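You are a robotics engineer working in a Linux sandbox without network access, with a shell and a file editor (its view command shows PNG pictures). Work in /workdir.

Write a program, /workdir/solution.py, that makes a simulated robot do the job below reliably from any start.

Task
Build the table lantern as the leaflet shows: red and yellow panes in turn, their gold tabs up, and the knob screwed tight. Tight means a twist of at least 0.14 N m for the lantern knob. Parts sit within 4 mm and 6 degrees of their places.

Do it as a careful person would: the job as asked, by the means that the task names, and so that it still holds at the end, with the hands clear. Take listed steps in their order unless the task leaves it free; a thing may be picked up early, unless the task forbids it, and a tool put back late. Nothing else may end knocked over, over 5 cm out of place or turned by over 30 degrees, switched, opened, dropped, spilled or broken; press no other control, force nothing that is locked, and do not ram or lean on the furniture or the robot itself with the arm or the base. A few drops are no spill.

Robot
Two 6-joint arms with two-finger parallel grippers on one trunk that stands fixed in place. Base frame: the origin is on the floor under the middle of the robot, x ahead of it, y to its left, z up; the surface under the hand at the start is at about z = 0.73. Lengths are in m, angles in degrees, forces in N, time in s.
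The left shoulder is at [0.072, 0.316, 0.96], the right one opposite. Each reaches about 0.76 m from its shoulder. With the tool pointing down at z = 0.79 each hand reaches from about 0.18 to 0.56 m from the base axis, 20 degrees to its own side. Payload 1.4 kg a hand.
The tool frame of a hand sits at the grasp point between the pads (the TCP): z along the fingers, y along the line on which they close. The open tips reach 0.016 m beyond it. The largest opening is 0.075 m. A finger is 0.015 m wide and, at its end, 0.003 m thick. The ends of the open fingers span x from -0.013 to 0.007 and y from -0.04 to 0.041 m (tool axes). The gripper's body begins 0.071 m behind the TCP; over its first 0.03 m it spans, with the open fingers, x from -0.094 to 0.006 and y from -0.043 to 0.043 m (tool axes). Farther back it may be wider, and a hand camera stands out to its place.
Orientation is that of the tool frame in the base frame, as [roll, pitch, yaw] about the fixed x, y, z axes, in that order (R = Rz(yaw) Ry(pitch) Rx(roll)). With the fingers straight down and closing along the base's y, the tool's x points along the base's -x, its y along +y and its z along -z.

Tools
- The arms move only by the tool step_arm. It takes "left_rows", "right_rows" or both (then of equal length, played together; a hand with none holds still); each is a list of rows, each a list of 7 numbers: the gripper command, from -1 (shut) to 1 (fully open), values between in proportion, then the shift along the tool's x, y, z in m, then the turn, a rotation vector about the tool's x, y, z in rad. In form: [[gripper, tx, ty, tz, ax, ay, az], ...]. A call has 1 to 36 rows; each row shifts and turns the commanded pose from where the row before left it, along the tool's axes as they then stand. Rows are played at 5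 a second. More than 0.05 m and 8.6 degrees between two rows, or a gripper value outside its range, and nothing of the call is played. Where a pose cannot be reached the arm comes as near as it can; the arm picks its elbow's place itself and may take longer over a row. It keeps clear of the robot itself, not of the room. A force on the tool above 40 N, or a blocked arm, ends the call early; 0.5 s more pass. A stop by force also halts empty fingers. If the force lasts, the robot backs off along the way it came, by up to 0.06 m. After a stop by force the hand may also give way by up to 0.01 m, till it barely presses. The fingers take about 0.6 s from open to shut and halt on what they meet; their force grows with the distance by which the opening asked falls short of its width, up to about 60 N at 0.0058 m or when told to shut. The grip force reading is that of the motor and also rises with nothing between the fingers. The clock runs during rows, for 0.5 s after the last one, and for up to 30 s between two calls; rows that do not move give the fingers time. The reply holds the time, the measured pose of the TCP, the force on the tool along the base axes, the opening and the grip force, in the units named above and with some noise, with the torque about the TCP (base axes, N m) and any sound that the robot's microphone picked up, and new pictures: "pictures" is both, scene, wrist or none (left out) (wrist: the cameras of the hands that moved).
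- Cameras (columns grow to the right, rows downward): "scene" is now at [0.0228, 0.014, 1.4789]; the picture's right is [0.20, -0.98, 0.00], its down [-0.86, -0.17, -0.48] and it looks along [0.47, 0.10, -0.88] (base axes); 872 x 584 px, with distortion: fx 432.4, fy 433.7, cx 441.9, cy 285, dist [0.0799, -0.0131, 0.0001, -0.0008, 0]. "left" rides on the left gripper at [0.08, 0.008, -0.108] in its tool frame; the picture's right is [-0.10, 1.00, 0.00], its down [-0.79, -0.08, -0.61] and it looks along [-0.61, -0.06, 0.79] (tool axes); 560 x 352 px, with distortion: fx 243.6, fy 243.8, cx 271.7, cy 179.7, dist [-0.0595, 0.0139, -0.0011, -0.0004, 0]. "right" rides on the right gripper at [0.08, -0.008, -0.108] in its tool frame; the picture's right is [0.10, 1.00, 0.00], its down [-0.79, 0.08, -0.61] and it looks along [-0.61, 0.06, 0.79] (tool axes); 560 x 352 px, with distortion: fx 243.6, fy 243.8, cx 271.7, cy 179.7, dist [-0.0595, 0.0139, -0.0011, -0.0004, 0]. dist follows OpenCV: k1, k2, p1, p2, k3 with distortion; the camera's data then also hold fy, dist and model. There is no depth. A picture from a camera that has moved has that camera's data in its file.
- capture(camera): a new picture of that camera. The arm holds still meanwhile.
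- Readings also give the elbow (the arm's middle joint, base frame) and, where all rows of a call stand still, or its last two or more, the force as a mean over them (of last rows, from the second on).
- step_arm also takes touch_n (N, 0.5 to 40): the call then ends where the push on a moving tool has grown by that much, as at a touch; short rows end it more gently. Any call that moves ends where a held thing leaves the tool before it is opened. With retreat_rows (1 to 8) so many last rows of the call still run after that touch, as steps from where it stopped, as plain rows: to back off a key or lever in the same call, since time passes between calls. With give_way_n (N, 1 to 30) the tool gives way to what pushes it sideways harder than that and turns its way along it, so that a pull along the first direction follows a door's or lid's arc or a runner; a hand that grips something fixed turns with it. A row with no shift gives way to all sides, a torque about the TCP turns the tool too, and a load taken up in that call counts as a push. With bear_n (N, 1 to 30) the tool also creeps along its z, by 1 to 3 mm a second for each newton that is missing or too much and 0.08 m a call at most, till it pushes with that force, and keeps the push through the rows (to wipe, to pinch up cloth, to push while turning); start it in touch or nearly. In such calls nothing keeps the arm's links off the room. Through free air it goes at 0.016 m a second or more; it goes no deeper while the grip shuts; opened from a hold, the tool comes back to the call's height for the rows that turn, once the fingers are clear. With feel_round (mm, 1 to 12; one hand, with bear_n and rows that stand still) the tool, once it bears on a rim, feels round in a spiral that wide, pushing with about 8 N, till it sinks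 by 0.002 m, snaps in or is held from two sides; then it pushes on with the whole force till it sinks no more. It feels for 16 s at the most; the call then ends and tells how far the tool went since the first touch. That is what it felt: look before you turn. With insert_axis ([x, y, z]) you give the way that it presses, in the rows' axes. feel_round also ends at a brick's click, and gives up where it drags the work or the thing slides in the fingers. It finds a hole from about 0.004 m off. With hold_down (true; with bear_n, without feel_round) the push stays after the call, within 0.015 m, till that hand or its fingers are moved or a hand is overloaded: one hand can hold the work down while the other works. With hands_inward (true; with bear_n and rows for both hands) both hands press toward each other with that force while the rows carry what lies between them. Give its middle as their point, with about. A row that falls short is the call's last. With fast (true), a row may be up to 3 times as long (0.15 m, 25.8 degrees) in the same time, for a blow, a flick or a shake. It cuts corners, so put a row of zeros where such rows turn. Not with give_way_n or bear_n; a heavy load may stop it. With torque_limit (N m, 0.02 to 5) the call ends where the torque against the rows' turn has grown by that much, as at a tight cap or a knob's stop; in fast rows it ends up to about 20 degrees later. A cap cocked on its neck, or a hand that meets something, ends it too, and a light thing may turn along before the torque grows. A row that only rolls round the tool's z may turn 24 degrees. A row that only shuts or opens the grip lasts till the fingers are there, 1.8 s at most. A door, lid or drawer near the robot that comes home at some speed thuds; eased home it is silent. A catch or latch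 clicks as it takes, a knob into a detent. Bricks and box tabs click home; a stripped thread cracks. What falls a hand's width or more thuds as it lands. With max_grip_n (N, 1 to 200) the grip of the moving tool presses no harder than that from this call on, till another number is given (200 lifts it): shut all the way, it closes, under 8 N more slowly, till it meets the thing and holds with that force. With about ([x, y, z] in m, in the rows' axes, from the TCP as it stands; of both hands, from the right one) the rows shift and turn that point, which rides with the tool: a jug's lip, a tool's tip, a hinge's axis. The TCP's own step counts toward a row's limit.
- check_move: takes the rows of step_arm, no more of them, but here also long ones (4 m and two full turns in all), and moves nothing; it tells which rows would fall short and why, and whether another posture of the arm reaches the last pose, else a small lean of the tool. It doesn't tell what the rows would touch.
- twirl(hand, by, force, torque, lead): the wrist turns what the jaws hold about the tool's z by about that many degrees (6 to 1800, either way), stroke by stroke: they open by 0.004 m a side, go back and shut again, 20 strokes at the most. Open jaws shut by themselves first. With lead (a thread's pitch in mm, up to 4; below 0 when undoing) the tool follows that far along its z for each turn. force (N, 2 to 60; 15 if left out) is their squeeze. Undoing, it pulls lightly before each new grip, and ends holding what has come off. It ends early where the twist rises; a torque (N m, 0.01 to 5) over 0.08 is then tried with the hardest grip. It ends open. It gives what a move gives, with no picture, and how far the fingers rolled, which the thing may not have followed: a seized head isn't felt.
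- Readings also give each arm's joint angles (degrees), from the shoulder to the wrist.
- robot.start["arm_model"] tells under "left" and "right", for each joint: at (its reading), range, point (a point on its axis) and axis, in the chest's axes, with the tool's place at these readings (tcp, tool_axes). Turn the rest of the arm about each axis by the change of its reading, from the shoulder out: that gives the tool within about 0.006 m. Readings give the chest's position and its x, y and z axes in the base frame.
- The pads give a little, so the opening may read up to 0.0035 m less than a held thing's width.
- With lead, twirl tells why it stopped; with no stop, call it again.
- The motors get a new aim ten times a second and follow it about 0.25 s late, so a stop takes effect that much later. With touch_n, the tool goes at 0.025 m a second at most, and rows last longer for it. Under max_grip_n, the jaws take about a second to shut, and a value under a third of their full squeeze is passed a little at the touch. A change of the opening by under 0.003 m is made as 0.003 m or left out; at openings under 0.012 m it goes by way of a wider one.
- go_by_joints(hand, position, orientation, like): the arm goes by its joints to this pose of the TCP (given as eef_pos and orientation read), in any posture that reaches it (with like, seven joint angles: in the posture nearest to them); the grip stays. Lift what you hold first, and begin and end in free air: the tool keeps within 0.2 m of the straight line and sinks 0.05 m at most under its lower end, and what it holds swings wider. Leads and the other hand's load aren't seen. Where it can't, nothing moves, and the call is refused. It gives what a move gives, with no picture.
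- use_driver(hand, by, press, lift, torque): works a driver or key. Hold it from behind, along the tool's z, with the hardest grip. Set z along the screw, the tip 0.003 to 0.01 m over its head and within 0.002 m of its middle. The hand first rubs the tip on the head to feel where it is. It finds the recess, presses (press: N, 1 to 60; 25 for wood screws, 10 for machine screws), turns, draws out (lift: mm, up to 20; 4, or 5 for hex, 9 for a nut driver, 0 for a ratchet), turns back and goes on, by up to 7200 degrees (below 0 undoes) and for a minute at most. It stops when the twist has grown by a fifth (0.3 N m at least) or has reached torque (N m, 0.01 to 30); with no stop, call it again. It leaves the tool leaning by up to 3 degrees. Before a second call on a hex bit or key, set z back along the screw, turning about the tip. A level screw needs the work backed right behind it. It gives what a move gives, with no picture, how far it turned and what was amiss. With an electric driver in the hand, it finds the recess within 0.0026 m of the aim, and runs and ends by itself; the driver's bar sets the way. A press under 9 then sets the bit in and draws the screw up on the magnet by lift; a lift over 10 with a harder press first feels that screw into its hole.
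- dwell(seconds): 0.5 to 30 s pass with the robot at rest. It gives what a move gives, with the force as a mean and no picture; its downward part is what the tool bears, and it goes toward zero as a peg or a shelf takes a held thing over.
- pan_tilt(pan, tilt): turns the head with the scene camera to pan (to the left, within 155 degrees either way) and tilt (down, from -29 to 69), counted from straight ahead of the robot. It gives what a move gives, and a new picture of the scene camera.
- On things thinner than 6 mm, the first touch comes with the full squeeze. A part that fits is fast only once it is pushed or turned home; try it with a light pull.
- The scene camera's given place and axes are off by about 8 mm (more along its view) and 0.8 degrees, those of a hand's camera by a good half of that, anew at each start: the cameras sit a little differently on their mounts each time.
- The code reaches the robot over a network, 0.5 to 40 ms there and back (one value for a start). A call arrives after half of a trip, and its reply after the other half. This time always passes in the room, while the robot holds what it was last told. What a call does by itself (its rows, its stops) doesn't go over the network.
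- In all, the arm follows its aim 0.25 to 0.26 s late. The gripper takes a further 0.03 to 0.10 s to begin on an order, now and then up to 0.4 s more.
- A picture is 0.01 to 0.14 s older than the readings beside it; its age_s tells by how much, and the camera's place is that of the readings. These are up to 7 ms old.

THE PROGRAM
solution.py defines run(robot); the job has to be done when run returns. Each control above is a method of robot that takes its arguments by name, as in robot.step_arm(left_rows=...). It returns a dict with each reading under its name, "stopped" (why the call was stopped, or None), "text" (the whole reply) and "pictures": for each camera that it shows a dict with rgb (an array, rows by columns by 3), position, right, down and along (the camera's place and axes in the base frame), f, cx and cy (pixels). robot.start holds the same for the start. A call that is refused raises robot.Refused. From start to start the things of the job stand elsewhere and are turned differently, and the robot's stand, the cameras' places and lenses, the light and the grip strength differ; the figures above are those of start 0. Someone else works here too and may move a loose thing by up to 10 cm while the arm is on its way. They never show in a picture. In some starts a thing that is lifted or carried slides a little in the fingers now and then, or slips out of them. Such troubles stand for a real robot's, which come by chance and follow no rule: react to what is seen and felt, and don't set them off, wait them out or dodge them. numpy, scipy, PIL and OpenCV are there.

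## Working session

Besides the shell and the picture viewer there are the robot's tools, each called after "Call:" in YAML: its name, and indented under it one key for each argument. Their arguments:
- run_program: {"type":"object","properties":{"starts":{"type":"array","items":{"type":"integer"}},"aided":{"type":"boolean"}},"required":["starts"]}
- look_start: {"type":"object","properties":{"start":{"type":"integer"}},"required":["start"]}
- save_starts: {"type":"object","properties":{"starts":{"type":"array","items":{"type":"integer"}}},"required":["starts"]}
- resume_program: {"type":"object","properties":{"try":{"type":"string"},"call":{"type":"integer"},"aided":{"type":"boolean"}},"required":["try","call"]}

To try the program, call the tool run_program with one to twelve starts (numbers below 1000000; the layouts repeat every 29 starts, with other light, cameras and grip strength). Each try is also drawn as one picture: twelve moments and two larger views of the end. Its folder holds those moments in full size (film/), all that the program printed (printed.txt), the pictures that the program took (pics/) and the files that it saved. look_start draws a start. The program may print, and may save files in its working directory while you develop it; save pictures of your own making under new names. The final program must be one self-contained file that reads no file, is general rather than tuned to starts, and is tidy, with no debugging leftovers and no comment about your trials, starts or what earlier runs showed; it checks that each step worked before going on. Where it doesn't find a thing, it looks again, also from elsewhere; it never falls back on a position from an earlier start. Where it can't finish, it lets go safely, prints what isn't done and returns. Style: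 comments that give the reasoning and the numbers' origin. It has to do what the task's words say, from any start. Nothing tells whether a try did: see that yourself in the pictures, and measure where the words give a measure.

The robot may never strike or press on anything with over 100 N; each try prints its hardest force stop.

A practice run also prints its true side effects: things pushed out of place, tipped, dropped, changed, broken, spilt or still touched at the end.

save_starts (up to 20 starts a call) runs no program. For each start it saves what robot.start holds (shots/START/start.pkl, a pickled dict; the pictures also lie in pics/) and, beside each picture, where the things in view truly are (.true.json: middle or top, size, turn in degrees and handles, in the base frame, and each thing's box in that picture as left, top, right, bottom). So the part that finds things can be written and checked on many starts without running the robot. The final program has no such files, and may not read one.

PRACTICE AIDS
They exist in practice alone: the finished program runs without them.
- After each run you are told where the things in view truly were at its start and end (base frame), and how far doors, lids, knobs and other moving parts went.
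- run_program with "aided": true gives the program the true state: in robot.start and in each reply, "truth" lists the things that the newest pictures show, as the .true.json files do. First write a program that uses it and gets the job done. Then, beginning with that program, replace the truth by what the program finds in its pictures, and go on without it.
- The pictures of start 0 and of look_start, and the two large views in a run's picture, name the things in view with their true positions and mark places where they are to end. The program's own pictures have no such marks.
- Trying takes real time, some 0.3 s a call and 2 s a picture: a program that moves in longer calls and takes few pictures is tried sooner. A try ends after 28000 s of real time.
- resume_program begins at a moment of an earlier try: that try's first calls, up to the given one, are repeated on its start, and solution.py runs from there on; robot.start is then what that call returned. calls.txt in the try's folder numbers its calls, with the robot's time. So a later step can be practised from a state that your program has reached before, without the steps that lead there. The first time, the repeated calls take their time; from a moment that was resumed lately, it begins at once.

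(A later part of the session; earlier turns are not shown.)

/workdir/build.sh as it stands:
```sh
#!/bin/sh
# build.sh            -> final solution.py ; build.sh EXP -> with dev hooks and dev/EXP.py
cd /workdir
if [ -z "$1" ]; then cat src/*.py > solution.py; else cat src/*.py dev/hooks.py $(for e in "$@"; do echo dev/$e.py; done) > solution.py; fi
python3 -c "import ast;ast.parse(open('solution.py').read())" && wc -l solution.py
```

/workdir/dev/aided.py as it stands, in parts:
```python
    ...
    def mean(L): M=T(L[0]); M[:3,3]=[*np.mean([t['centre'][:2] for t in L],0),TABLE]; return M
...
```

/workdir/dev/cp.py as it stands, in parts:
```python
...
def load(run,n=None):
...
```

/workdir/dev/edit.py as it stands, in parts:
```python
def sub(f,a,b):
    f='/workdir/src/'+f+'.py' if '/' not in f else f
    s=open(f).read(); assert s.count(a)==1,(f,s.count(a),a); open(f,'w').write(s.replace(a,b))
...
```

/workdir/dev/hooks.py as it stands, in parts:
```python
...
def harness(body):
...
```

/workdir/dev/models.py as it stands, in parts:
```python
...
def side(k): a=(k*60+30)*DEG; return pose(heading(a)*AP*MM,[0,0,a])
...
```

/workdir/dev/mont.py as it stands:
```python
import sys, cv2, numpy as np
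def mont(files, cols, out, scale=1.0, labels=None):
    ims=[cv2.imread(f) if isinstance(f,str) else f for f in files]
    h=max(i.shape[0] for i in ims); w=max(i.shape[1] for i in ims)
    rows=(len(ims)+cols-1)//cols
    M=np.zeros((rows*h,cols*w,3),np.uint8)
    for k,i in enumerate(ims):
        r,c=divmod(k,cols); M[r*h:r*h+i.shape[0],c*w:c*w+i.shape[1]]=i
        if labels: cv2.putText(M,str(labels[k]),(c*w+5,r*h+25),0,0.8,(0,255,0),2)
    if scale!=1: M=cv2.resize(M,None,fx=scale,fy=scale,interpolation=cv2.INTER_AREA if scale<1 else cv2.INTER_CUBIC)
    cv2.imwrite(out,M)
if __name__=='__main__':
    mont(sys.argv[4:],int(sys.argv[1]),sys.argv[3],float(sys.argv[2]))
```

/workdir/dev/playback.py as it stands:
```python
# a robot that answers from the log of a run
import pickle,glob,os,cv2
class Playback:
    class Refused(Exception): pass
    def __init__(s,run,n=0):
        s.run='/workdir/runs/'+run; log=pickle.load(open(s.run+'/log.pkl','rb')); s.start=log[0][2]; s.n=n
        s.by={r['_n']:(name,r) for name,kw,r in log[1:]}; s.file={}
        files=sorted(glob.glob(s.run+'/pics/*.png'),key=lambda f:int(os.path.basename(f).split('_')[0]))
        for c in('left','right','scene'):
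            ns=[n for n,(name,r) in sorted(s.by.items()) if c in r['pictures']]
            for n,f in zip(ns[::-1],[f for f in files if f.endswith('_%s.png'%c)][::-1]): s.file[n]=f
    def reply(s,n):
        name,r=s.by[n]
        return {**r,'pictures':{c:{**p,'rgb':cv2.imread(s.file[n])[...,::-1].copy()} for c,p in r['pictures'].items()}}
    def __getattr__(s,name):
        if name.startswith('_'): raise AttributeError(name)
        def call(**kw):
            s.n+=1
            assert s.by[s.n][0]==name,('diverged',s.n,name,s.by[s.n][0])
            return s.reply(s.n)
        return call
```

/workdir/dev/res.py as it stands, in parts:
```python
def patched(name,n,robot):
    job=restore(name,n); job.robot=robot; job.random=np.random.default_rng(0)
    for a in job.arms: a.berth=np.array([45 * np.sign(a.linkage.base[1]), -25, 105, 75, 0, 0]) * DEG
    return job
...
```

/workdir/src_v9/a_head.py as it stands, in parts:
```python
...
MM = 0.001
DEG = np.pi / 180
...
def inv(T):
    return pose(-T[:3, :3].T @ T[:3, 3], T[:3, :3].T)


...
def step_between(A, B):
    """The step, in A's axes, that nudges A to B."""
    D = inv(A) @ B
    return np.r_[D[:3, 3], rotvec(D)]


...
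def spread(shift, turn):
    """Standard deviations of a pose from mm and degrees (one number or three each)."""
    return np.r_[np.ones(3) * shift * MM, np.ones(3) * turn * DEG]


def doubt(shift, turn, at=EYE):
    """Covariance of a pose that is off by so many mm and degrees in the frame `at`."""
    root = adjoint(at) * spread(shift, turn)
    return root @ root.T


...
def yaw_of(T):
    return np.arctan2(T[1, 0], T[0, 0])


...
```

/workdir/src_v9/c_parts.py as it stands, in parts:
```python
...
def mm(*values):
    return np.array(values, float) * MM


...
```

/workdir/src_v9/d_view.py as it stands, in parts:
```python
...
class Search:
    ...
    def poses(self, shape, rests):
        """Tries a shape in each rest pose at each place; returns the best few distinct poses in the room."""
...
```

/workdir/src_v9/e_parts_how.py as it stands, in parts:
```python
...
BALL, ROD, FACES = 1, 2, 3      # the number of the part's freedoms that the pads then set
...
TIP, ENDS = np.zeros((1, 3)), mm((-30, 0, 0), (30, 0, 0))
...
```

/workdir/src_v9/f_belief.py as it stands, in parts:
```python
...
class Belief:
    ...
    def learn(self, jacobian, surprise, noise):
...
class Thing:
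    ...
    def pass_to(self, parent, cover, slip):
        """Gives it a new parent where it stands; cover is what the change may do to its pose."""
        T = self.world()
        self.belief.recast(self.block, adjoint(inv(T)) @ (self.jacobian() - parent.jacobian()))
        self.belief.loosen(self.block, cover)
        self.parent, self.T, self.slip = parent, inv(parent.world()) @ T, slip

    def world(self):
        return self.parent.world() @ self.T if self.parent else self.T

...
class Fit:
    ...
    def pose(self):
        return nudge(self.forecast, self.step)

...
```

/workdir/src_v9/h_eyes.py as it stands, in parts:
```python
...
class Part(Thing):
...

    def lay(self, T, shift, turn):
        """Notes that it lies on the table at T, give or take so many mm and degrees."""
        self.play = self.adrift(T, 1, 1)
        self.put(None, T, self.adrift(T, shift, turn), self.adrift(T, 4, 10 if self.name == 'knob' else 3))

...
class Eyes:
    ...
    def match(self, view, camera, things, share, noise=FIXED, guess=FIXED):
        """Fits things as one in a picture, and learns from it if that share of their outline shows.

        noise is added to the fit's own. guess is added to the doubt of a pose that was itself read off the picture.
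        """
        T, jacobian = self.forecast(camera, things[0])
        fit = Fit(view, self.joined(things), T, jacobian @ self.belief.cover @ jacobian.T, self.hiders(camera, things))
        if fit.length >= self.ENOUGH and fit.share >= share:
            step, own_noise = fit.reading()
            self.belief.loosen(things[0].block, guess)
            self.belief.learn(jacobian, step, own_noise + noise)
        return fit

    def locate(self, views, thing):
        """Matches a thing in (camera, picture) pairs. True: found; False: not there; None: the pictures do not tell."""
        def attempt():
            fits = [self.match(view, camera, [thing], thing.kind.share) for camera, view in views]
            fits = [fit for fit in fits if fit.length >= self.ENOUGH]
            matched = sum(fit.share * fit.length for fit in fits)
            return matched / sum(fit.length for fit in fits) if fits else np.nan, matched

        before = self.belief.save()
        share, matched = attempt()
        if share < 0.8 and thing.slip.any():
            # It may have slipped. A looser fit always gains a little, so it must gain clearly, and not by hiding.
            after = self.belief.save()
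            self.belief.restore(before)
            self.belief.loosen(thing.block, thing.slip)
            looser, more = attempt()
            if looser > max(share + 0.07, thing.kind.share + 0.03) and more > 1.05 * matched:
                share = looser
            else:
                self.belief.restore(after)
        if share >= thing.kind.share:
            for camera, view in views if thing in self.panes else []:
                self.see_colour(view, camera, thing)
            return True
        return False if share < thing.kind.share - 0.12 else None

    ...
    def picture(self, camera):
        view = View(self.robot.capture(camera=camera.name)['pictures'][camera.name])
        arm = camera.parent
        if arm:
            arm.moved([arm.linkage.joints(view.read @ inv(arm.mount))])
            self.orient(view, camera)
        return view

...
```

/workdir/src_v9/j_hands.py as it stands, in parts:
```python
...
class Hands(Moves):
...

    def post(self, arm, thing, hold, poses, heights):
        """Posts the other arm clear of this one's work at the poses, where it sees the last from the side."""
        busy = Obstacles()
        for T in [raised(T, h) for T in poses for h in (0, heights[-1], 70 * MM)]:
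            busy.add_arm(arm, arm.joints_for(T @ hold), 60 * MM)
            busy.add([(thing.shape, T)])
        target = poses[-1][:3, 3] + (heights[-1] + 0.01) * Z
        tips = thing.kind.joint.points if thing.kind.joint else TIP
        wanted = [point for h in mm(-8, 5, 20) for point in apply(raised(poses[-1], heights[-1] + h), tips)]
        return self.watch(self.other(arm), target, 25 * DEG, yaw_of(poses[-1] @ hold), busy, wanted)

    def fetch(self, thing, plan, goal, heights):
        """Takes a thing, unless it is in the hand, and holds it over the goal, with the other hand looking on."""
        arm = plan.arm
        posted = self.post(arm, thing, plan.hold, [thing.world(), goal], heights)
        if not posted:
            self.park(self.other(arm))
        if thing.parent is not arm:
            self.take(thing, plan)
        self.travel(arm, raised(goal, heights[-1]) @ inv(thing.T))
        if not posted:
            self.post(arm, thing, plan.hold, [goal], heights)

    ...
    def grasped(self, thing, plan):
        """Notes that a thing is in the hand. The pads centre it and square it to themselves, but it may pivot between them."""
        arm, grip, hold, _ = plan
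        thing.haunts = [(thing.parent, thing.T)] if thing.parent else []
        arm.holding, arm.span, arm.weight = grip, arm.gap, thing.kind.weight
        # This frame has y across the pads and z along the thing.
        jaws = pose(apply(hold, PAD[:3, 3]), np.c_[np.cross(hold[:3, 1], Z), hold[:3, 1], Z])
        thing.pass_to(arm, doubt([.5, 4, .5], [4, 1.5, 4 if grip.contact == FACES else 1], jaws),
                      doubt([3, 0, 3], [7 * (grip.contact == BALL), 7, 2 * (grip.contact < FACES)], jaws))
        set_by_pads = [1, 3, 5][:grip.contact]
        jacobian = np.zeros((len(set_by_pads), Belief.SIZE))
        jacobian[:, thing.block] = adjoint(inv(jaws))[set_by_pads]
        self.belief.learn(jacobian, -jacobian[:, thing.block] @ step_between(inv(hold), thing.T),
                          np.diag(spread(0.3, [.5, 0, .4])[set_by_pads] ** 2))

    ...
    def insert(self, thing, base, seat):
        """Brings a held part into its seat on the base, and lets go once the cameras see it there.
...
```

```bash
cd /workdir/dev; cat rp.py; echo -----; cat hooks.py; echo -----; cat res.py r1.py; echo ----; cat cp.py; cat edit.py
```

```text
# replays a run's perception events with the present src: python3 dev/rp.py RUN [last call]  -> /tmp/rp/RUN/dev.txt
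import sys,os,glob,pickle; sys.path.insert(0,'/workdir/dev')
from playback import Playback
for f in sorted(glob.glob('/workdir/src/*.py'))+['/workdir/dev/hooks.py']: exec(compile(open(f).read(),f,'exec'))
if os.environ.get('PATCH'): exec(open(os.environ['PATCH']).read())
def replay(name,upto=10**9):
    d='/tmp/rp/'+name+os.environ.get('TAG',''); os.makedirs(d,exist_ok=True); os.chdir(d)
    P=Playback(name); REC[0]=R=Rec(P); LOGF[0]=None; OBS.clear(); job=Job(R); T=job.things; arm=dict(left=job.left,right=job.right)
    cam=dict(left=job.left.camera,right=job.right.camera,scene=job.head); out=[]; fresh=False
    def view(n,c):
        v=View(P.reply(n)['pictures'][c]); v.n=n; return v
    def true(t,n):
        ts=[x for k in sorted(R.truth) if n-12<k<=n for x in R.truth[k] if t.name in x['name']]
        if not ts or t.name not in MID: return None
        m=apply(t.world(),mm(0,0,MID[t.name])); x=min(ts[::-1],key=lambda x:round(np.linalg.norm(x['centre']-m),2)); return m-x['centre'],wrap(yaw_of(t.world())-x['yaw']*DEG,60*DEG if t.name!='pane' else 90*DEG)
    errs={}
    import re
    for nm,y in re.findall(r'\[5 \d+s\] +> find . scene (\w+)\n.*yaw (\S+)',open(P.run+'/dev.txt').read()):
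        if nm in('foot','roof','crown','rack','stand'): getattr(job,nm).T=pose(turn=float(y)*DEG*Z)
    evs=pickle.load(open(P.run+'/ev.pkl','rb')); from collections import Counter; burst=Counter(e[1] for e in evs if e[0]=='seat')
    for e in evs:
        if e[0]=='seat' and burst[e[1]]>5: continue
        k,n,a=e[0],e[1],e[2:]; P.n=R.n=n
        if n>upto: break
        try:
            if k=='note': job.note(arm[a[0]],P.reply(n),a[1])
            elif k=='look':
                job.look([cam[c] for c in a[0]],[T[i] for i in a[1]]); fresh=True
                errs={i:true(T[i],R.n) for i in set(a[1])|{0}}
            elif k=='picture': job.picture(cam[a[0]])
            elif k=='survey':
                m=job.survey(view(*a),cam[a[1]])
                if m: out.append('<%d missing %s>'%(n,[t.name for t in m]))
            elif k=='find': job.find(view(*a[:2]),cam[a[1]],T[a[2]])
            elif k=='locate': job.locate([(cam[c],view(v,c)) for c,v in a[0]],T[a[1]])
            elif k=='find_table': job.find_table()
            elif k=='see_fingers': job.see_fingers(arm[a[0]],View(P.start['pictures'][a[0]]))
            elif k=='count_in': job.count_in([T[i] for i in a[0]])
            elif k=='seat': T[a[0]].seat(T[a[1]],a[2])
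            elif k=='lay': T[a[0]].lay(*a[1:])
            elif k=='lose': T[a[0]].lose()
            elif k=='loosen': job.belief.loosen(*a)
            elif k in('pass_to','grasped'): t=T[a[0]]; job.grasped(t,Plan(arm[a[1]],(list(t.kind.grips)+list(t.kind.side_grips))[a[2]],a[3],0))
            elif k=='sink' and fresh:
                t,b=T[a[0]],T[a[1]]; fresh=False; J=adjoint(inv(t.world()))@(t.jacobian()-b.jacobian()); sd=np.sqrt(np.diag(J@job.belief.cover@J.T))/spread(1,1)
                et,eb=errs.get(a[0]),errs.get(a[1])
                if et and eb:
                    e3=(et[0]-eb[0])/MM; RES.append(e3); out.append('%s@%d(%.1f %.1f %.1f%s)'%(t.name[:2],n,*e3,' y%.1f'%(wrap(et[1]-eb[1],30*DEG)/DEG) if t.kind.period else ''))
                    say('SINK',out[-1],'sd',sd.round(1))
        except Trouble as x: out.append('<%d %s>'%(n,x))
    pickle.dump(OBS,open('obs.pkl','wb'))
    if not os.environ.get('Q'): print(name,*out); print('  tints',[(len(p.tints),np.percentile(p.tints,[25,50,75]).round(2).tolist() if p.tints else 0) for p in T[6:12]])
    print(name,'rms',np.sqrt(np.mean(np.square(RES),axis=0)).round(2)); RES.clear()
    return job
RES=[]
if __name__=='__main__':
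    for a in sys.argv[1:]: replay(a.split(':')[0],*map(int,a.split(':')[1:]))
-----


# ======== development hooks (never part of the final program)
import pickle, time, os, sys, traceback
np.set_printoptions(precision=2,suppress=True,linewidth=170)
class Rec:
    def __init__(s,robot): s._r=robot; s.start=robot.start; s.Refused=robot.Refused; s.log=[('start',{},robot.start)]; s.n=0; s.t=0; s.truth={}
    def __getattr__(s,name):
        if name.startswith('_'): raise AttributeError(name)
        def call(**kw):
            s.n+=1
            try: r=getattr(s._r,name)(**kw)
            except s.Refused as e: say('REFUSED',name,str(e)[:300]); raise
            s.t=r.get('time_s',s.t)
            s.log.append((name,kw,{**r,'_n':s.n,'pictures':{c:{k:v for k,v in p.items() if k!='rgb'} for c,p in (r.get('pictures') or {}).items()}}))
            if r.get('pictures'): s.truth[s.n]=r.get('truth',[])
            if r.get('stopped'): say('   STOPPED',name,r['stopped'])
            if 'sound' in r['text']: say('   SOUND',[l for l in r['text'].split('\n') if 'sound' in l])
            return r
        return call
REC=[None]; LOGF=[None]; DEPTH=[0]; CPS=[]
def say(*a):
    if LOGF[0] is None: LOGF[0]=open('dev.txt','w')
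    print('[%d %.0fs]'%((REC[0].n,REC[0].t) if REC[0] else (0,0)),*a,file=LOGF[0],flush=True)
def mmv(v): return (np.asarray(v)/MM).round(1)
def show(T): return '%s yaw %.1f tilt %.1f'%(mmv(T[:3,3]),yaw_of(T)/DEG,tilt_of(T)/DEG)
def label(job,t): return t.name+(str(job.things.index(t)%6) if t.name in('pane','post') else '')
def brief(job,a):
    if isinstance(a,Part): return label(job,a)
    if isinstance(a,Arm): return a.side
    if isinstance(a,Thing): return a.name
    if isinstance(a,Plan): return 'plan(%s w%.0f)'%(a.arm.side,a.grip.width/MM)
    if isinstance(a,np.ndarray): return show(a) if a.shape==(4,4) else str(mmv(a)) if a.shape==(3,) else '.'
    if isinstance(a,list): return '['+' '.join(brief(job,x) for x in a[:7] if isinstance(x,Thing))+']'
    if isinstance(a,float): return '%.4g'%a
    return str(a)[:20] if isinstance(a,(int,bool,np.bool_,type(None))) else '.'
def traced(name,after=None):
    f=getattr(Job,name)
    def g(job,*a,**k):
        say('  '*DEPTH[0]+'>',name,*[brief(job,x) for x in a]); DEPTH[0]+=1
        try: r=f(job,*a,**k)
        except Trouble as e:
            if not getattr(e,'said',0): say('TROUBLE in',name,e); e.said=1
            raise
        finally: DEPTH[0]-=1
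        if after: say('  '*DEPTH[0]+'<',name,after(job,r,*a))
        return r
    setattr(Job,name,g)
def _rel(job,r,thing,base,seat): return '%s rel %s'%(r,(step_between(base.world()@seat,thing.world())/spread(1,1)).round(1))
for _n in 'get_ready place_foot shunt add_one screw withdraw take_stock finish take let_go put_down park peer'.split(): traced(_n)
traced('right_posts'); traced('check_posts',lambda job,r:'%s %s'%(r,np.array([tilt_of(p.T)/DEG for p in job.posts]).round(1)))
traced('insert',_rel); traced('sink',_rel)
traced('watch',lambda job,r,arm,target,*a:'%s q %s d %.2f'%(r,(arm.q/DEG).round(),np.linalg.norm(arm.camera.world()[:3,3]-target)))
traced('find',lambda job,r,v,c,t:'%s %s'%(r,show(t.world())))
traced('turn',lambda job,r,arm,*a:'at %d proud %.1f gap %.1f twist %.2f idle %.2f tight %s'%(r,(job.knob.T[2,3]-job.BOSS)/MM,arm.gap/MM,arm.twist,np.median(job.idle_twists),job.tight))
def _settle(job,arm,T,points,*tol,f=Job.settle):
    n=REC[0].n; a=mmv((apply(T,points)-apply(arm.world(),points)).mean(axis=0)); f(job,arm,T,points,*tol); m=apply(T,points)-apply(arm.world(),points)
    say('  '*DEPTH[0]+'settle',a,'->',mmv(m.mean(axis=0)),'max %.1f'%(np.abs(m[:,:2]).max()/MM),'in',REC[0].n-n)
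Job.settle=_settle
def _shut(job,arm,sq,f=Job.shut_jaws): f(job,arm,sq); say('  '*DEPTH[0]+'shut',sq,'gap %.1f'%(arm.gap/MM))
Job.shut_jaws=_shut
def _line(job,arm,T,*a,f=Job.line,**k):
    f(job,arm,T,*a,**k); r=REC[0].log[-1][2]
    say('  '*DEPTH[0]+'line to',mmv(T[:3,3]),'miss',(gap_between(T,arm.world())/spread(1,1)).round(1),'F',np.round(r[arm.side+'_contact_force']),'w %.1f gap %.1f'%(arm.weight,arm.gap/MM))
Job.line=_line
def _pic(job,camera,f=Job.picture):
    v=f(job,camera); v.n=REC[0].n; return v
Job.picture=_pic
OBS=[]; MID=dict(post=70.5,pane=76.5,crown=6,foot=20,candle=47,roof=49.5)
def _match(job,view,camera,things,share,*a,f=Job.match,**k):
    T0,J=job.forecast(camera,things[0]); sd=np.sqrt(np.diag(J@job.belief.cover@J.T)); fit=f(job,view,camera,things,share,*a,**k)
    n=getattr(view,'n',REC[0].n)
    if fit.length:
        OBS.append(dict(n=n,cam=camera.name,names=[label(job,t) for t in things],rel=[inv(things[0].world())@t.world() for t in things],T0=T0,T=fit.pose(),share=fit.share,length=fit.length,sd=sd,camT=camera.world(),finding='guess' in k))
        if len(things)>1 and 'guess' not in k: say('       orient',camera.name,'share %.2f len %d'%(fit.share,fit.length),(fit.step/spread(1,1)).round(1))
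    return fit
Job.match=_match
def _locate(job,views,thing,f=Job.locate):
    k=len(OBS); before=thing.world(); r=f(job,views,thing); obs=OBS[k:]; err=''
    if obs:
        ts=[t for c,v in views for t in REC[0].truth.get(getattr(v,'n',REC[0].n),[]) if thing.name in t['name']]
        if ts and thing.name in MID:
            m=apply(thing.world(),mm(0,0,MID[thing.name])); t=min(ts,key=lambda t:np.linalg.norm(t['centre']-m)); err='| est-true %s'%mmv(m-t['centre'])
        say('       see',label(job,thing),r,' '.join('%s#%d %.2f/%d'%(o['cam'][0],o['n'],o['share'],o['length']) for o in obs),'d',(gap_between(before,thing.world())/spread(1,1)).round(1),err)
    return r
Job.locate=_locate
_SHARED={id(v):('kind',k) for k,v in KINDS.items()}; _SHARED.update({id(v.shape):('shape',k) for k,v in KINDS.items()})
class _P(pickle.Pickler):
    def persistent_id(s,o):
        if isinstance(o,Rec): return 'robot'
        if isinstance(o,type) and globals().get(o.__name__) is o: return 'class:'+o.__name__
        if id(o) in _SHARED: return '%s:%s'%_SHARED[id(o)]
def dump():
    pickle.dump(REC[0].log,open('log.pkl','wb')); pickle.dump(OBS,open('obs.pkl','wb')); pickle.dump(dict(CPS),open('cps.pkl','wb'))
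def checkpoint(job):
    import io,zlib
    f=io.BytesIO(); _P(f).dump(job); CPS.append((REC[0].n,zlib.compress(f.getvalue()))); say('CHECKPOINT',REC[0].n,'cpu %.0f'%time.process_time())
def restore(run,n):
    import io,zlib
    class U(pickle.Unpickler):
        def persistent_load(s,p):
            if p=='robot': return REC[0]
            k,v=p.split(':'); return globals()[v] if k=='class' else KINDS[v] if k=='kind' else KINDS[v].shape
    job=U(io.BytesIO(zlib.decompress(pickle.load(open('/workdir/runs/%s/cps.pkl'%run,'rb'))[n]))).load()
    if REC[0]: REC[0].n=n
    return job
def _attempt(job,*a,f=Job.attempt): checkpoint(job); return f(job,*a)
Job.attempt=_attempt
def harness(body):
    def run(robot):
        REC[0]=Rec(robot); LOGF[0]=None; OBS.clear(); CPS.clear(); DEPTH[0]=0; t=time.time(); c=time.process_time()
        try: body(REC[0])
        except Exception: say(traceback.format_exc()); print(traceback.format_exc()[-600:])
        finally:
            say('END real %.0f s, cpu %.0f s'%(time.time()-t,time.process_time()-c)); dump()
    return run
-----
def patched(name,n,robot):
    job=restore(name,n); job.robot=robot; job.random=np.random.default_rng(0)
    for a in job.arms: a.berth=np.array([45 * np.sign(a.linkage.base[1]), -25, 105, 75, 0, 0]) * DEG
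    return job
def dropping(job,share,parts):
    def fetch(thing,plan,goal,heights):
        del job.fetch
        arm=plan.arm; job.park(job.other(arm)); job.take(thing,plan)
        path=job.route(arm,arm.joints_for(raised(goal,heights[-1])@inv(thing.T)))
        job.follow(arm,path[:max(1,int(share*len(path)))]); say('DROP at',show(thing.world()))
        job.open_jaws(arm,arm.holding.opening)
    def first():
        job.fetch=fetch if not hasattr(job,'dropped') else job.fetch; job.dropped=1
        try: return job.add_one(parts)
        finally: job.__dict__.pop('fetch',None)
    n=sum(bool(p.fitted) for p in parts)
    job.attempt(first); del job.dropped
def body(robot):
    job=patched('036_start56',316,robot)
    part,k=job.choices(job.panes)[0]; base,seats=job.seats(part); goals=base.world()@seats[k]
    plan=job.choose(part,goals,job.heights(part)); job.fetch(part,plan,goals[plan.goal],job.heights(part))
    job.attempt(job.finish); job.picture(job.head)
    dropping(job,0.3,job.panes)
    job.attempt(job.finish); job.picture(job.head)
    while not all(p.fitted for p in job.panes): job.attempt(job.add_one,job.panes)
    job.attempt(job.finish); job.picture(job.head)
run=harness(body)
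----
# load a checkpoint offline: from cp import *; job=load('030_start3',319)
import sys; sys.path.insert(0,'/workdir/dev')
import glob,io,zlib,pickle
import lib; from lib import *
def load(run,n=None):
    cps=pickle.load(open('/workdir/runs/%s/cps.pkl'%run,'rb'))
    if n is None: return sorted(cps)
    G=vars(lib)
    class U(pickle.Unpickler):
        def persistent_load(s,p):
            if p=='robot': return None
            k,v=p.split(':'); return G[v] if k=='class' else KINDS[v] if k=='kind' else KINDS[v].shape
    return U(io.BytesIO(zlib.decompress(cps[n]))).load()
def sub(f,a,b):
    f='/workdir/src/'+f+'.py' if '/' not in f else f
    s=open(f).read(); assert s.count(a)==1,(f,s.count(a),a); open(f,'w').write(s.replace(a,b))
def between(f,a,b,new):
    f='/workdir/src/'+f+'.py' if '/' not in f else f
    s=open(f).read(); i=s.index(a); j=s.index(b,i+1) if b else len(s); open(f,'w').write(s[:i]+new+s[j:])
```

```bash
cd /workdir/dev; cat lg.sh; W=170 ./lg.sh 040_start43 500 545 pane | head -90
```

```text
#!/bin/sh
# lg.sh RUN from to [pattern of 'see' lines to keep]
awk -v a=$2 -v b=$3 -v p="${4:-NOTHING}" '{n=substr($1,2)+0} n>=a && n<=b && ($3!="see" || $4 ~ p)' /workdir/runs/$1/dev.txt | sed -E 's/ +/ /g; s/\[ /[/g; s/ \]/]/g; s/-0\.([] ])/0\1/g; s/([0-9])\.([] ])/\1\2/g' | cut -c1-${W:-200}
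[500 953s] line to [261.5 -25.5 945.9] miss [0.8 1.6 1 -0.1 -0.1 0.1] F [0 0 -3] w 0.0 gap 72.4
[503 953s] see pane1 True r#501 0.64/85 l#502 0.84/514 s#503 0.66/67 d [0.1 -1 0.2 0.3 0.1 0.1] 
[503 953s] < insert None rel [-0.9 -0.4 0.2 0.2 -0.3 0.1]
[503 953s] CHECKPOINT 503 cpu 314
[503 953s] > add_one [pane0 pane1 pane2 pane3 pane4 pane5]
[504 953s] see pane0 True s#504 0.70/263 d [0 -0.1 0 0 0 0] 
[504 953s] > watch right [403.6 -71.5 921.7] 0.4363 2.832 . []
[505 959s] < watch True q [2 -2 107 56 -49 -66] d 0.28
[505 959s] > take pane0 plan(left w60)
[507 966s] see pane0 True l#507 0.85/455 d [0 0.6 -0.3 -0.1 0 0.2] 
[508 967s] line to [590.5 317 920.3] miss [-1.5 -1 -0.8 -0.1 0.1 -0.1] F [1 0 3] w 0.0 gap 72.4
[509 967s] see pane0 True l#509 0.83/543 d [0.1 0.1 -0.1 0 0.3 0.1] 
[510 970s] line to [591.2 317.1 895.3] miss [0 0.4 -1.8 0.2 0.1 0.1] F [0 1 2] w 0.0 gap 72.4
[510 970s] settle [0 -0.4 1.8] -> [0 -0.4 1.8] max 0.4 in 0
[512 973s] shut 20 gap 59.7
[513 976s] line to [590.7 317.4 933.7] miss [0.1 -0.1 2.1 0 -0.4 0] F [-1 0 -2] w 0.3 gap 59.7
[514 982s] > insert pane0 crown [63.7 -36.8 -129] yaw 60.0 tilt 0.0
[517 982s] see pane0 True r#515 0.96/409 l#516 0.67/610 s#517 0.82/136 r#515 0.96/408 l#516 0.82/685 s#517 0.98/137 d [-1.5 -1.2 -6.6 -0.6 -0.1 2.8] 
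[518 985s] line to [399.5 -68.9 1059] miss [1.1 1.2 0.1 0 0.1 -0.1] F [4 -6 3] w 0.3 gap 59.2
[521 985s] see pane0 True r#519 0.77/426 l#520 0.75/687 s#521 0.83/143 r#519 0.89/429 l#520 0.80/682 s#521 0.82/142 d [-0.3 0.1 0.1 0 0 0.8] 
[522 989s] settle [-0.7 -1.7 -0.9] -> [0.3 0.3 -0.1] max 0.5 in 1
[522 989s] > sink pane0 crown [63.7 -36.8 -129] yaw 60.0 tilt 0.0
[524 992s] < sink False rel [-2.9 -3.3 140.9 -0.2 0.6 0.4]
[525 993s] line to [399.6 -68.8 1059] miss [0.5 0.9 -2.1 0.3 0.2 0.1] F [3 -4 1] w 0.3 gap 59.2
[528 993s] see pane0 True r#526 0.86/426 l#527 0.81/687 s#528 0.90/144 d [0.3 0.4 -0.1 0 -0.1 1.3] 
[537 1004s] settle [-0.6 -2.7 1.9] -> [0 -0.6 -2] max 0.7 in 9
[537 1004s] > sink pane0 crown [63.7 -36.8 -129] yaw 60.0 tilt 0.0
[540 1009s] line to [400.2 -69.4 1045.8] miss [0.1 0.4 6.8 -1 -0.6 0.3] F [2 -4 4] w 0.3 gap 59.2
[540 1009s] < sink False rel [-2.2 -1.8 139.1 -0.9 0.8 0.3]
[541 1010s] line to [399.6 -68.7 1059.1] miss [0.4 0.1 0.5 -0.3 -0.1 0.1] F [-4 6 -5] w 0.3 gap 59.2
[544 1010s] see pane0 True r#542 0.88/428 l#543 0.77/682 s#544 0.89/147 d [-2.1 0.9 0.1 0.2 0.5 1.7] 
```

```bash
cd /workdir/dev; export OMP_NUM_THREADS=1 OPENBLAS_NUM_THREADS=1; cat > eo.py <<'EOF'
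import sys,pickle,glob; sys.path.insert(0,'/workdir/dev')
from lib import *
def ang(T):
    e=inv(T)[:3,3]; return np.degrees(np.arctan2(e[1],abs(e[0]))), np.degrees(np.arcsin(e[1]/np.linalg.norm(e-mm(0,0,76))))
if sys.argv[1]=='one':
    for o in pickle.load(open(sys.argv[2]+'/obs.pkl','rb')):
        if o['names']==[sys.argv[3]] and int(sys.argv[4])<=o['n']<=int(sys.argv[5]):
            print(o['n'],o['cam'],'az %.1f -> %.1f'%(ang(o['T0'])[0],ang(o['T'])[0]),'share %.2f/%d'%(o['share'],o['length']),'step',(step_between(o['T0'],o['T'])/spread(1,1)).round(1),'sd',(o['sd']/spread(1,1)).round(1))
else:
    rows=[]
    for r in sorted(glob.glob('/workdir/runs/040*')+glob.glob('/workdir/runs/036*')+glob.glob('/workdir/runs/034*')):
        for o in pickle.load(open(r+'/obs.pkl','rb')):
            if len(o['names'])==1 and o['names'][0].startswith('pane') and o['cam']!='scene' and o['share']>0.5 and not o['finding'] and (o['camT']@o['T'])[2,3]>0.86:
                rows.append((ang(o['T0'])[0],ang(o['T'])[0],o['sd'][5]/DEG))
    rows=np.array(rows); a=np.abs(rows[:,0]); d=(rows[:,1]-rows[:,0])*np.sign(rows[:,0])
    for lo,hi in [(0,1),(1,2),(2,3),(3,4),(4,6),(6,8),(8,11),(11,15),(15,20),(20,30),(30,50),(50,91)]:
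        m=(a>=lo)&(a<hi)
        if m.any(): print(lo,hi,m.sum(),'mean d %.2f sd %.2f'%(d[m].mean(),d[m].std()),'prior %.2f'%rows[m,2].mean())
EOF
python3 eo.py one ../runs/040_start43 pane0 505 575; python3 eo.py all
```

```text
507 left az 84.2 -> 84.4 share 0.85/455 step [ 0.4 -0.4 -1.9  0.5  0.2  0.3] sd [1.2 1.  0.7 1.  0.3 0.6]
509 left az 84.7 -> 84.6 share 0.83/543 step [ 0.1 -1.2 -0.9  0.6 -0.   0.2] sd [0.7 0.9 0.6 0.5 0.3 0.5]
515 right az -2.0 -> -0.7 share 0.96/409 step [ 0.   0.5  0.2 -0.3 -0.   1.6] sd [1.4 4.  0.9 1.6 0.5 1.1]
516 left az 83.1 -> 83.0 share 0.67/610 step [-1.8 -1.5  0.7  0.1  0.6  0.2] sd [1.3 0.7 0.8 0.4 0.5 0.4]
517 scene az 83.4 -> 83.4 share 0.82/136 step [-0. -0.  0. -0.  0.  0.] sd [0.7 0.5 0.5 0.3 0.2 0.4]
515 right az -2.0 -> 0.5 share 0.96/408 step [ 0.   1.2 -0.1 -0.4 -0.   2.9] sd [ 1.4 18.6  3.1  7.2  0.5  2.3]
516 left az 81.7 -> 81.8 share 0.82/685 step [-1.9 -1.3 -7.7  0.4  0.6  0. ] sd [1.3 0.7 3.1 0.4 0.5 0.5]
517 scene az 84.7 -> 84.6 share 0.98/137 step [-0.2 -0.   0.  -0.   0.1  0. ] sd [0.7 0.5 0.6 0.4 0.3 0.4]
519 right az -2.9 -> -1.7 share 0.77/426 step [-0.   0.5  0.1  0.  -0.   1.2] sd [0.6 0.6 0.5 0.3 0.2 0.4]
520 left az 80.9 -> 81.0 share 0.75/687 step [-0.2 -1.1 -0.9  0.2  0.  -0. ] sd [0.5 0.5 0.4 0.3 0.2 0.3]
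521 scene az 82.4 -> 82.3 share 0.83/143 step [ 0.1 -0.   0.1 -0.   0.  -0. ] sd [0.5 0.4 0.4 0.3 0.2 0.3]
519 right az -2.9 -> -0.6 share 0.89/429 step [ 0.   0.9 -0.1 -0.1 -0.   2.5] sd [ 0.6 18.2  3.   7.   0.2  2. ]
520 left az 79.3 -> 79.3 share 0.80/682 step [-0.4 -1.2 -0.8  0.3  0.   0.1] sd [0.5 0.7 1.3 0.4 0.2 0.5]
521 scene az 83.8 -> 83.8 share 0.82/142 step [ 0.2 -0.   0.1 -0.   0.  -0. ] sd [0.5 0.5 0.5 0.3 0.2 0.4]
526 right az -2.7 -> -0.9 share 0.86/426 step [ 0.  -0.1  0.2 -0.  -0.   1.8] sd [0.6 5.8 1.1 2.2 0.2 0.7]
527 left az 79.6 -> 79.5 share 0.81/687 step [-0.4 -1.1 -1.   0.   0.1  0.1] sd [0.4 0.7 0.9 0.4 0.2 0.4]
528 scene az 83.7 -> 83.6 share 0.90/144 step [ 0.6  0.  -0.   0.  -0.1 -0. ] sd [0.5 0.5 0.5 0.3 0.2 0.4]
542 right az -2.9 -> -1.1 share 0.88/428 step [-0.   2.4  0.   0.4  0.   2.2] sd [0.6 5.8 1.1 2.2 0.2 0.7]
543 left az 77.9 -> 77.7 share 0.77/682 step [-0.3 -1.3 -0.6  0.  -0.   0.2] sd [0.3 0.7 0.9 0.4 0.2 0.4]
544 scene az 83.5 -> 83.5 share 0.89/147 step [ 0.3  0.1  0.   0.  -0.  -0. ] sd [0.5 0.5 0.5 0.3 0.2 0.4]
552 right az -3.3 -> -1.2 share 0.85/429 step [ 0.   1.4  0.1 -0.1  0.   2.4] sd [0.5 5.8 1.1 2.2 0.2 0.7]
553 left az 75.9 -> 75.7 share 0.71/680 step [-0.2 -1.2 -0.5 -0.  -0.   0.3] sd [0.3 0.7 0.9 0.4 0.1 0.4]
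554 scene az 83.6 -> 83.6 share 0.85/153 step [ 0.  0.  0.  0.  0. -0.] sd [0.4 0.5 0.5 0.3 0.1 0.4]
552 right az -3.3 -> 0.4 share 0.90/428 step [-0.   2.1 -0.7 -0.2  0.   4.2] sd [ 0.5 19.1  3.2  7.3  0.2  2.1]
553 left az 73.6 -> 73.5 share 0.63/680 step [-0.1 -0.8  0.4  0.1 -0.   0.2] sd [0.3 0.7 1.3 0.4 0.1 0.5]
554 scene az 85.7 -> 85.7 share 0.84/151 step [ 0.  -0.1  0.  -0.   0.  -0. ] sd [0.4 0.5 0.5 0.3 0.1 0.4]
565 right az -3.2 -> -1.1 share 0.85/425 step [-0.   0.7 -0.  -0.2  0.   2.3] sd [0.5 5.8 1.1 2.2 0.1 0.7]
566 left az 74.1 -> 74.0 share 0.73/680 step [-0.  -0.8 -0.4 -0.  -0.1  0.1] sd [0.3 0.7 0.9 0.4 0.1 0.4]
567 scene az 83.8 -> 83.7 share 0.83/153 step [ 0.1  0.   0.   0.   0.  -0. ] sd [0.4 0.5 0.5 0.3 0.1 0.4]
565 right az -3.2 -> -0.8 share 0.84/307 step [-0.   0.8 -0.7 -0.1 -0.   2.6] sd [ 0.5 19.1  3.2  7.3  0.1  2.1]
566 left az 73.3 -> 74.0 share 0.73/678 step [-0.1 -1.   0.2  0.  -0.1 -0.6] sd [0.3 0.9 1.4 0.4 0.1 1.3]
567 scene az 83.2 -> 83.2 share 0.83/154 step [ 0.1  0.1 -0.   0.   0.   0. ] sd [0.4 0.7 0.5 0.3 0.1 1. ]
573 right az -2.6 -> -1.0 share 0.81/434 step [0.  1.  0.2 0.  0.  1.8] sd [0.5 5.8 1.1 2.2 0.1 0.7]
574 left az 72.8 -> 72.8 share 0.69/675 step [ 0.1 -0.7 -0.4 -0.1 -0.1 -0. ] sd [0.3 0.7 0.9 0.4 0.1 0.4]
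575 scene az 83.8 -> 83.8 share 0.85/155 step [ 0.1  0.1 -0.   0.   0.  -0. ] sd [0.4 0.5 0.5 0.3 0.1 0.4]
573 right az -2.6 -> -0.7 share 0.75/307 step [ 0.   1.3 -0.   0.1 -0.   2.1] sd [ 0.5 19.1  3.2  7.3  0.1  2.1]
574 left az 72.1 -> 73.6 share 0.72/678 step [ 0.  -1.4 -0.4 -0.  -0.1 -1.4] sd [0.3 1.1 1.4 0.4 0.1 1.6]
575 scene az 82.4 -> 82.6 share 0.87/159 step [ 0.1  0.3 -0.   0.1 -0.   0.3] sd [0.4 0.8 0.5 0.3 0.1 1.1]
0 1 14 mean d -0.38 sd 0.50 prior 0.86
1 2 45 mean d -0.40 sd 0.57 prior 0.58
2 3 110 mean d -1.11 sd 1.07 prior 0.97
3 4 119 mean d -0.57 sd 1.19 prior 0.65
4 6 151 mean d -0.70 sd 1.55 prior 0.69
6 8 26 mean d -0.78 sd 1.23 prior 0.94
8 11 49 mean d -0.43 sd 0.52 prior 1.06
11 15 38 mean d -1.22 sd 2.95 prior 0.93
15 20 61 mean d -0.56 sd 0.64 prior 1.32
20 30 37 mean d -0.56 sd 0.52 prior 1.33
30 50 19 mean d -0.83 sd 0.61 prior 1.46
50 91 643 mean d 0.01 sd 0.50 prior 0.46
```

```bash
cd /workdir/dev; export OMP_NUM_THREADS=1 OPENBLAS_NUM_THREADS=1; python3 - <<'EOF'
from edit import *
sub('h_eyes','''    def lay(self, T, shift, turn):''','''    def edge_on(self, T):
        """What a fit (T: in the camera's frame) cannot tell of a pane seen within 10 degrees of edge-on.

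        Its far edge is then mistaken for the near one, which hides how it is turned about that.
        """
        x, y, _ = inv(T)[:3, 3]
        return doubt(0, 15 * Z * (self.name == 'pane' and abs(y) < 0.18 * abs(x)), pose(np.sign(x) * ENDS[1]))

    def lay(self, T, shift, turn):''')
sub('h_eyes','''self.belief.learn(jacobian, step, own_noise + noise)''','''self.belief.learn(jacobian, step, own_noise + noise + things[0].edge_on(fit.pose()))''')
sub('j_hands','''        thing.pass_to(arm, doubt([.5, 4, .5], [4, 1.5, 4 if grip.contact == FACES else 1], jaws),
                      doubt([3, 0, 3], [7 * (grip.contact == BALL), 7, 2 * (grip.contact < FACES)], jaws))''','''        twist = min(2, MM / grip.width / DEG) * (grip.contact < FACES)      # a slip of half a millimetre at each pad
        thing.pass_to(arm, doubt([.5, 4, .5], [4, 1.5, 4 if grip.contact == FACES else 1], jaws),
                      doubt([3, 0, 3], [7 * (grip.contact == BALL), 7, twist], jaws))''')
EOF
time python3 rp.py 040_start43:700 | tail -3 | cut -c1-900; python3 eo.py one /tmp/rp/040_start43 pane0 505 700 | grep -v scene | cut -c1-150 | head -50
```

```text
040_start43
  tints [(3810, [0.73, 0.74, 0.76]), (1076, [0.22, 0.29, 0.35]), (619, [0.22, 0.28, 0.33]), (711, [0.74, 0.75, 0.76]), (501, [0.7, 0.8, 0.82]), (1101, [0.23, 0.26, 0.3])]
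040_start43 rms nan
507 left az 84.1 -> 84.4 share 0.85/457 step [ 0.5 -0.4 -1.9  0.6  0.2  0.3] sd [1.2 1.  0.7 1.  0.3 0.5]
509 left az 84.8 -> 84.7 share 0.82/543 step [ 0.1 -1.2 -0.9  0.6 -0.   0.2] sd [0.7 0.9 0.6 0.5 0.3 0.5]
515 right az -2.1 -> -0.7 share 0.96/409 step [ 0.   0.3  0.2 -0.4 -0.   1.7] sd [1.4 4.  0.9 1.6 0.5 1.1]
516 left az 84.8 -> 86.2 share 0.69/612 step [-1.7 -2.2  0.5 -0.1  0.6 -1.3] sd [1.3 0.9 0.8 0.4 0.5 1. ]
519 right az -5.8 -> -5.7 share 0.88/402 step [ 0.1 -0.1 -0.   0.  -0.   0.1] sd [0.6 0.8 0.5 0.3 0.2 0.9]
520 left az 85.2 -> 86.3 share 0.69/612 step [-0.2 -1.4 -0.6 -0.1  0.1 -1.1] sd [0.5 0.7 0.4 0.3 0.2 0.9]
519 right az -5.8 -> -0.9 share 0.91/405 step [ 0.   2.7  0.6  0.  -0.   5.6] sd [ 0.6 18.2  3.   7.   0.2  1.3]
520 left az 85.2 -> 86.5 share 0.90/590 step [-0.2 -1.4 -9.7  0.1  0.1 -1.2] sd [0.5 1.  3.  0.4 0.2 1.3]
526 right az -6.4 -> -5.9 share 0.83/426 step [ 0.  -0.5  0.1  0.1 -0.   0.4] sd [0.6 5.8 1.1 2.2 0.2 1.1]
527 left az 85.3 -> 85.7 share 0.90/597 step [-0.2 -0.7 -0.9  0.   0.1 -0.4] sd [0.4 0.9 0.9 0.4 0.2 1.1]
542 right az -7.8 -> -7.5 share 0.87/427 step [ 0.   1.4  0.2  0.4 -0.   0.4] sd [0.6 5.8 1.1 2.2 0.2 1. ]
543 left az 85.3 -> 85.8 share 0.91/585 step [-0.2 -1.  -0.6  0.   0.  -0.4] sd [0.3 0.9 0.8 0.4 0.2 1. ]
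552 right az -9.7 -> -9.2 share 0.87/429 step [ 0.   0.6 -0.   0.  -0.   0.7] sd [0.5 5.8 1.1 2.2 0.2 1. ]
553 left az 85.4 -> 85.8 share 0.89/585 step [-0.1 -1.  -0.4  0.   0.  -0.4] sd [0.3 0.9 0.8 0.4 0.1 1. ]
565 right az -11.3 -> -10.4 share 0.85/429 step [ 0.   0.3  0.   0.  -0.   1. ] sd [0.5 5.8 1.1 2.2 0.1 1. ]
566 left az 84.6 -> 84.5 share 0.91/590 step [-0.1 -0.7 -0.3  0.  -0.   0. ] sd [0.3 0.7 0.8 0.4 0.1 0.4]
573 right az -11.4 -> -11.1 share 0.82/432 step [ 0.   0.4 -0.2  0.1 -0.   0.3] sd [0.5 5.8 1.1 2.2 0.1 0.8]
574 left az 84.3 -> 84.3 share 0.90/590 step [-0.  -0.6 -0.1  0.1 -0.   0. ] sd [0.2 0.7 0.8 0.4 0.1 0.4]
592 right az -11.9 -> -12.1 share 0.87/428 step [ 0.   0.5  0.3 -0.1  0.   0. ] sd [0.6 5.8 1.1 2.2 0.1 0.7]
593 left az 84.4 -> 84.3 share 0.90/587 step [ 0.  -1.  -0.4  0.  -0.   0. ] sd [0.2 0.8 0.7 0.4 0.1 0.4]
596 right az -13.0 -> -12.9 share 0.87/430 step [ 0.   0.1  0.1 -0.   0.   0.1] sd [0.5 0.6 0.5 0.3 0.1 0.4]
597 left az 84.3 -> 84.3 share 0.89/592 step [ 0.  -0.7 -0.5  0.  -0.1 -0. ] sd [0.2 0.5 0.3 0.2 0.1 0.3]
606 right az -13.3 -> -13.2 share 0.81/431 step [ 0.   0.4 -0.1  0.1 -0.   0.2] sd [0.5 5.8 1.  2.2 0.1 0.7]
607 left az 84.2 -> 84.2 share 0.90/587 step [ 0.  -0.9 -0.3  0.  -0.   0. ] sd [0.2 0.7 0.7 0.4 0.1 0.4]
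612 right az -14.5 -> -14.4 share 0.87/431 step [ 0.   0.5 -0.1  0.1 -0.   0.2] sd [0.4 5.8 1.  2.2 0.1 0.7]
613 left az 84.1 -> 84.1 share 0.90/587 step [ 0.1 -0.8 -0.2  0.1 -0.1  0. ] sd [0.2 0.7 0.7 0.4 0.1 0.4]
620 right az -15.3 -> -15.2 share 0.87/432 step [ 0.  -0.1  0.2 -0.   0.   0.2] sd [0.4 5.8 1.  2.2 0.1 0.7]
621 left az 84.1 -> 84.1 share 0.86/587 step [ 0.1 -0.7 -0.4  0.  -0.  -0. ] sd [0.2 0.7 0.7 0.4 0.1 0.4]
631 right az -16.4 -> -16.2 share 0.77/500 step [ 0.   0.1  0.4 -0.   0.   0.2] sd [0.4 5.8 1.  2.2 0.1 0.7]
632 left az 84.0 -> 84.0 share 0.89/587 step [ 0.  -0.6 -0.6  0.1 -0.   0. ] sd [0.2 0.7 0.6 0.4 0.1 0.4]
642 right az -17.7 -> -17.5 share 0.65/560 step [ 0.   0.8  0.3  0.2 -0.   0.3] sd [0.4 5.8 1.  2.2 0.1 0.7]
643 left az 83.8 -> 83.8 share 0.89/585 step [ 0.  -0.9 -0.6 -0.  -0.   0. ] sd [0.2 0.7 0.5 0.4 0.1 0.4]
642 right az -17.7 -> -17.4 share 0.66/560 step [ 0.   0.8  0.4  0.2 -0.   0.4] sd [ 0.4 19.1  3.2  7.3  0.1  1.2]
643 left az 83.8 -> 83.8 share 0.89/587 step [ 0.  -0.9 -0.8  0.1 -0.  -0. ] sd [0.2 0.7 0.6 0.4 0.1 0.4]
658 right az -18.4 -> -18.3 share 0.74/570 step [ 0.   0.6  0.4 -0.1  0.   0.3] sd [0.5 5.8 1.1 2.2 0.1 0.7]
659 left az 83.7 -> 83.7 share 0.88/585 step [ 0.  -1.2 -0.7 -0.  -0.   0. ] sd [0.2 0.8 0.5 0.4 0.1 0.4]
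658 right az -18.4 -> -18.2 share 0.72/569 step [ 0.1  0.6  0.5 -0.1  0.   0.3] sd [ 0.5 19.1  3.2  7.3  0.1  1.2]
659 left az 83.6 -> 83.7 share 0.88/590 step [ 0.  -1.3 -0.9  0.1 -0.  -0. ] sd [0.2 0.8 0.6 0.4 0.1 0.4]
662 right az -19.6 -> -19.5 share 0.68/596 step [0.1 0.1 0.1 0.  0.  0.2] sd [0.5 0.6 0.4 0.3 0.1 0.4]
663 left az 83.6 -> 83.7 share 0.87/585 step [ 0.  -0.9 -0.6  0.  -0.  -0. ] sd [0.2 0.6 0.3 0.2 0.1 0.3]
662 right az -19.6 -> -19.4 share 0.69/593 step [ 0.1  0.4  0.2  0.  -0.   0.3] sd [ 0.5 18.2  3.   7.   0.1  1. ]
663 left az 83.4 -> 83.5 share 0.87/585 step [ 0.  -1.1 -0.8  0.1 -0.  -0. ] sd [0.2 0.8 0.6 0.4 0.1 0.4]
669 right az -20.5 -> -20.5 share 0.68/689 step [ 0.   0.5  0.3  0.2 -0.  -0. ] sd [0.4 5.8 1.  2.2 0.1 0.7]
670 left az 83.7 -> 83.7 share 0.88/585 step [ 0.  -1.  -0.7 -0.1 -0.   0. ] sd [0.2 0.8 0.5 0.4 0.1 0.4]
669 right az -20.5 -> -20.5 share 0.69/676 step [ 0.   0.5  0.3  0.2 -0.   0. ] sd [ 0.4 19.1  3.2  7.3  0.1  1.2]
670 left az 83.7 -> 83.6 share 0.89/587 step [ 0.  -0.9 -0.8 -0.  -0.   0. ] sd [0.2 0.8 0.6 0.4 0.1 0.4]
679 right az -21.9 -> -21.8 share 0.68/708 step [ 0.1  0.4  0.7  0.1 -0.   0.1] sd [0.4 5.8 1.  2.2 0.1 0.7]
680 left az 83.7 -> 83.7 share 0.88/587 step [ 0.  -1.1 -1.  -0.1 -0.   0. ] sd [0.1 0.8 0.5 0.4 0.1 0.4]
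679 right az -21.9 -> -21.8 share 0.68/704 step [ 0.1  0.4  0.8 -0.  -0.   0.1] sd [ 0.4 19.1  3.2  7.3  0.1  1.2]
680 left az 83.7 -> 83.7 share 0.88/587 step [ 0.  -1.1 -1.2 -0.  -0.   0. ] sd [0.1 0.8 0.6 0.4 0.1 0.4]
numpy/_core/fromnumeric.py:3860: RuntimeWarning: Mean of empty slice.
  return _methods._mean(a, axis=axis, dtype=dtype,
numpy/_core/_methods.py:144: RuntimeWarning: invalid value encountered in scalar divide
  ret = ret.dtype.type(ret / rcount)

real	3m37.068s
user	3m33.200s
sys	0m3.778s
```

```bash
cd /workdir/dev; export OMP_NUM_THREADS=1 OPENBLAS_NUM_THREADS=1; python3 - <<'EOF'
from edit import *
sub('j_hands','''    def post(self, arm, thing, hold, poses, heights):
        """Posts the other arm clear of this one's work at the poses, where it sees the last from the side."""''','''    def post(self, arm, thing, hold, poses, heights, slant=0.0):
        """Posts the other arm clear of this one's work at the poses, where it sees the last from the side."""''')
sub('j_hands','''yaw_of(poses[-1] @ hold), busy, wanted)''','''yaw_of(poses[-1] @ hold) + slant, busy, wanted)''')
sub('j_hands','''        arm = plan.arm
        posted = self.post(arm, thing, plan.hold, [thing.world(), goal], heights)
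''','''        arm = plan.arm
        # A thing that is still in the hand has missed its goal, perhaps for a misleading view; so the view is changed.
        slant = self.random.choice([-30, 30]) * DEG if thing.parent is arm else 0.0
        posted = self.post(arm, thing, plan.hold, [thing.world(), goal], heights, slant)
''')
sub('j_hands','''            self.post(arm, thing, plan.hold, [goal], heights)''','''            self.post(arm, thing, plan.hold, [goal], heights, slant)''')
sub('h_eyes','''        if share < 0.8 and thing.slip.any():''','''        if share < (0.86 if thing.parent in self.arms else 0.8) and thing.slip.any():''')
EOF
ls ../runs/030_start3 ../runs/026_start20; (Q=1 timeout 560 python3 rp.py 030_start3 2>&1 | tail -1) & (Q=1 timeout 560 python3 rp.py 030_start1 2>&1 | tail -1); wait
```

```text
../runs/026_start20:
calls.txt
dev.txt
film
film.png
log.pkl
obs.pkl
pics
printed.txt
solution.py

../runs/030_start3:
calls.txt
cps.pkl
dev.txt
ev.pkl
film
film.png
log.pkl
obs.pkl
pics
printed.txt
solution.py
030_start1 rms [0.58 0.83 0.62]
030_start3 rms [0.99 0.69 1.05]
```

```bash
cd /workdir/dev; export OMP_NUM_THREADS=1 OPENBLAS_NUM_THREADS=1; sed -i "s#glob.glob('/workdir/src/\*.py')#glob.glob('/workdir/'+os.environ.get('SRC','src')+'/*.py')#" rp.py; rm -rf /workdir/src_t; cp -r /workdir/src /workdir/src_t
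(for r in 030_start1 030_start3 030_start10 031_start7 029_start4 029_start5; do SRC=src_v9 TAG=_old python3 rp.py $r 2>&1 | grep -v tints; done > /tmp/old.txt) &
(for r in 030_start1 030_start3 030_start10 031_start7 029_start4 029_start5; do SRC=src_t TAG=_new python3 rp.py $r 2>&1 | grep -v tints; done > /tmp/new.txt) &
cat > r1.py <<'EOF'
def body(robot):
    job=patched('040_start43',503,robot)
    while not all(p.fitted for p in job.panes): job.attempt(job.add_one,job.panes)
    job.attempt(job.finish); job.picture(job.head)
run=harness(body)
EOF
cd ..; ./build.sh res r1; sed -n 500,506p runs/040_start43/calls.txt | cut -c1-150
```

```text
2520 solution.py
500 953.3 s step_arm
501 953.5 s capture
502 953.5 s capture
503 953.6 s capture
504 955.1 s capture
505 958.6 s step_arm
506 965.6 s step_arm
```

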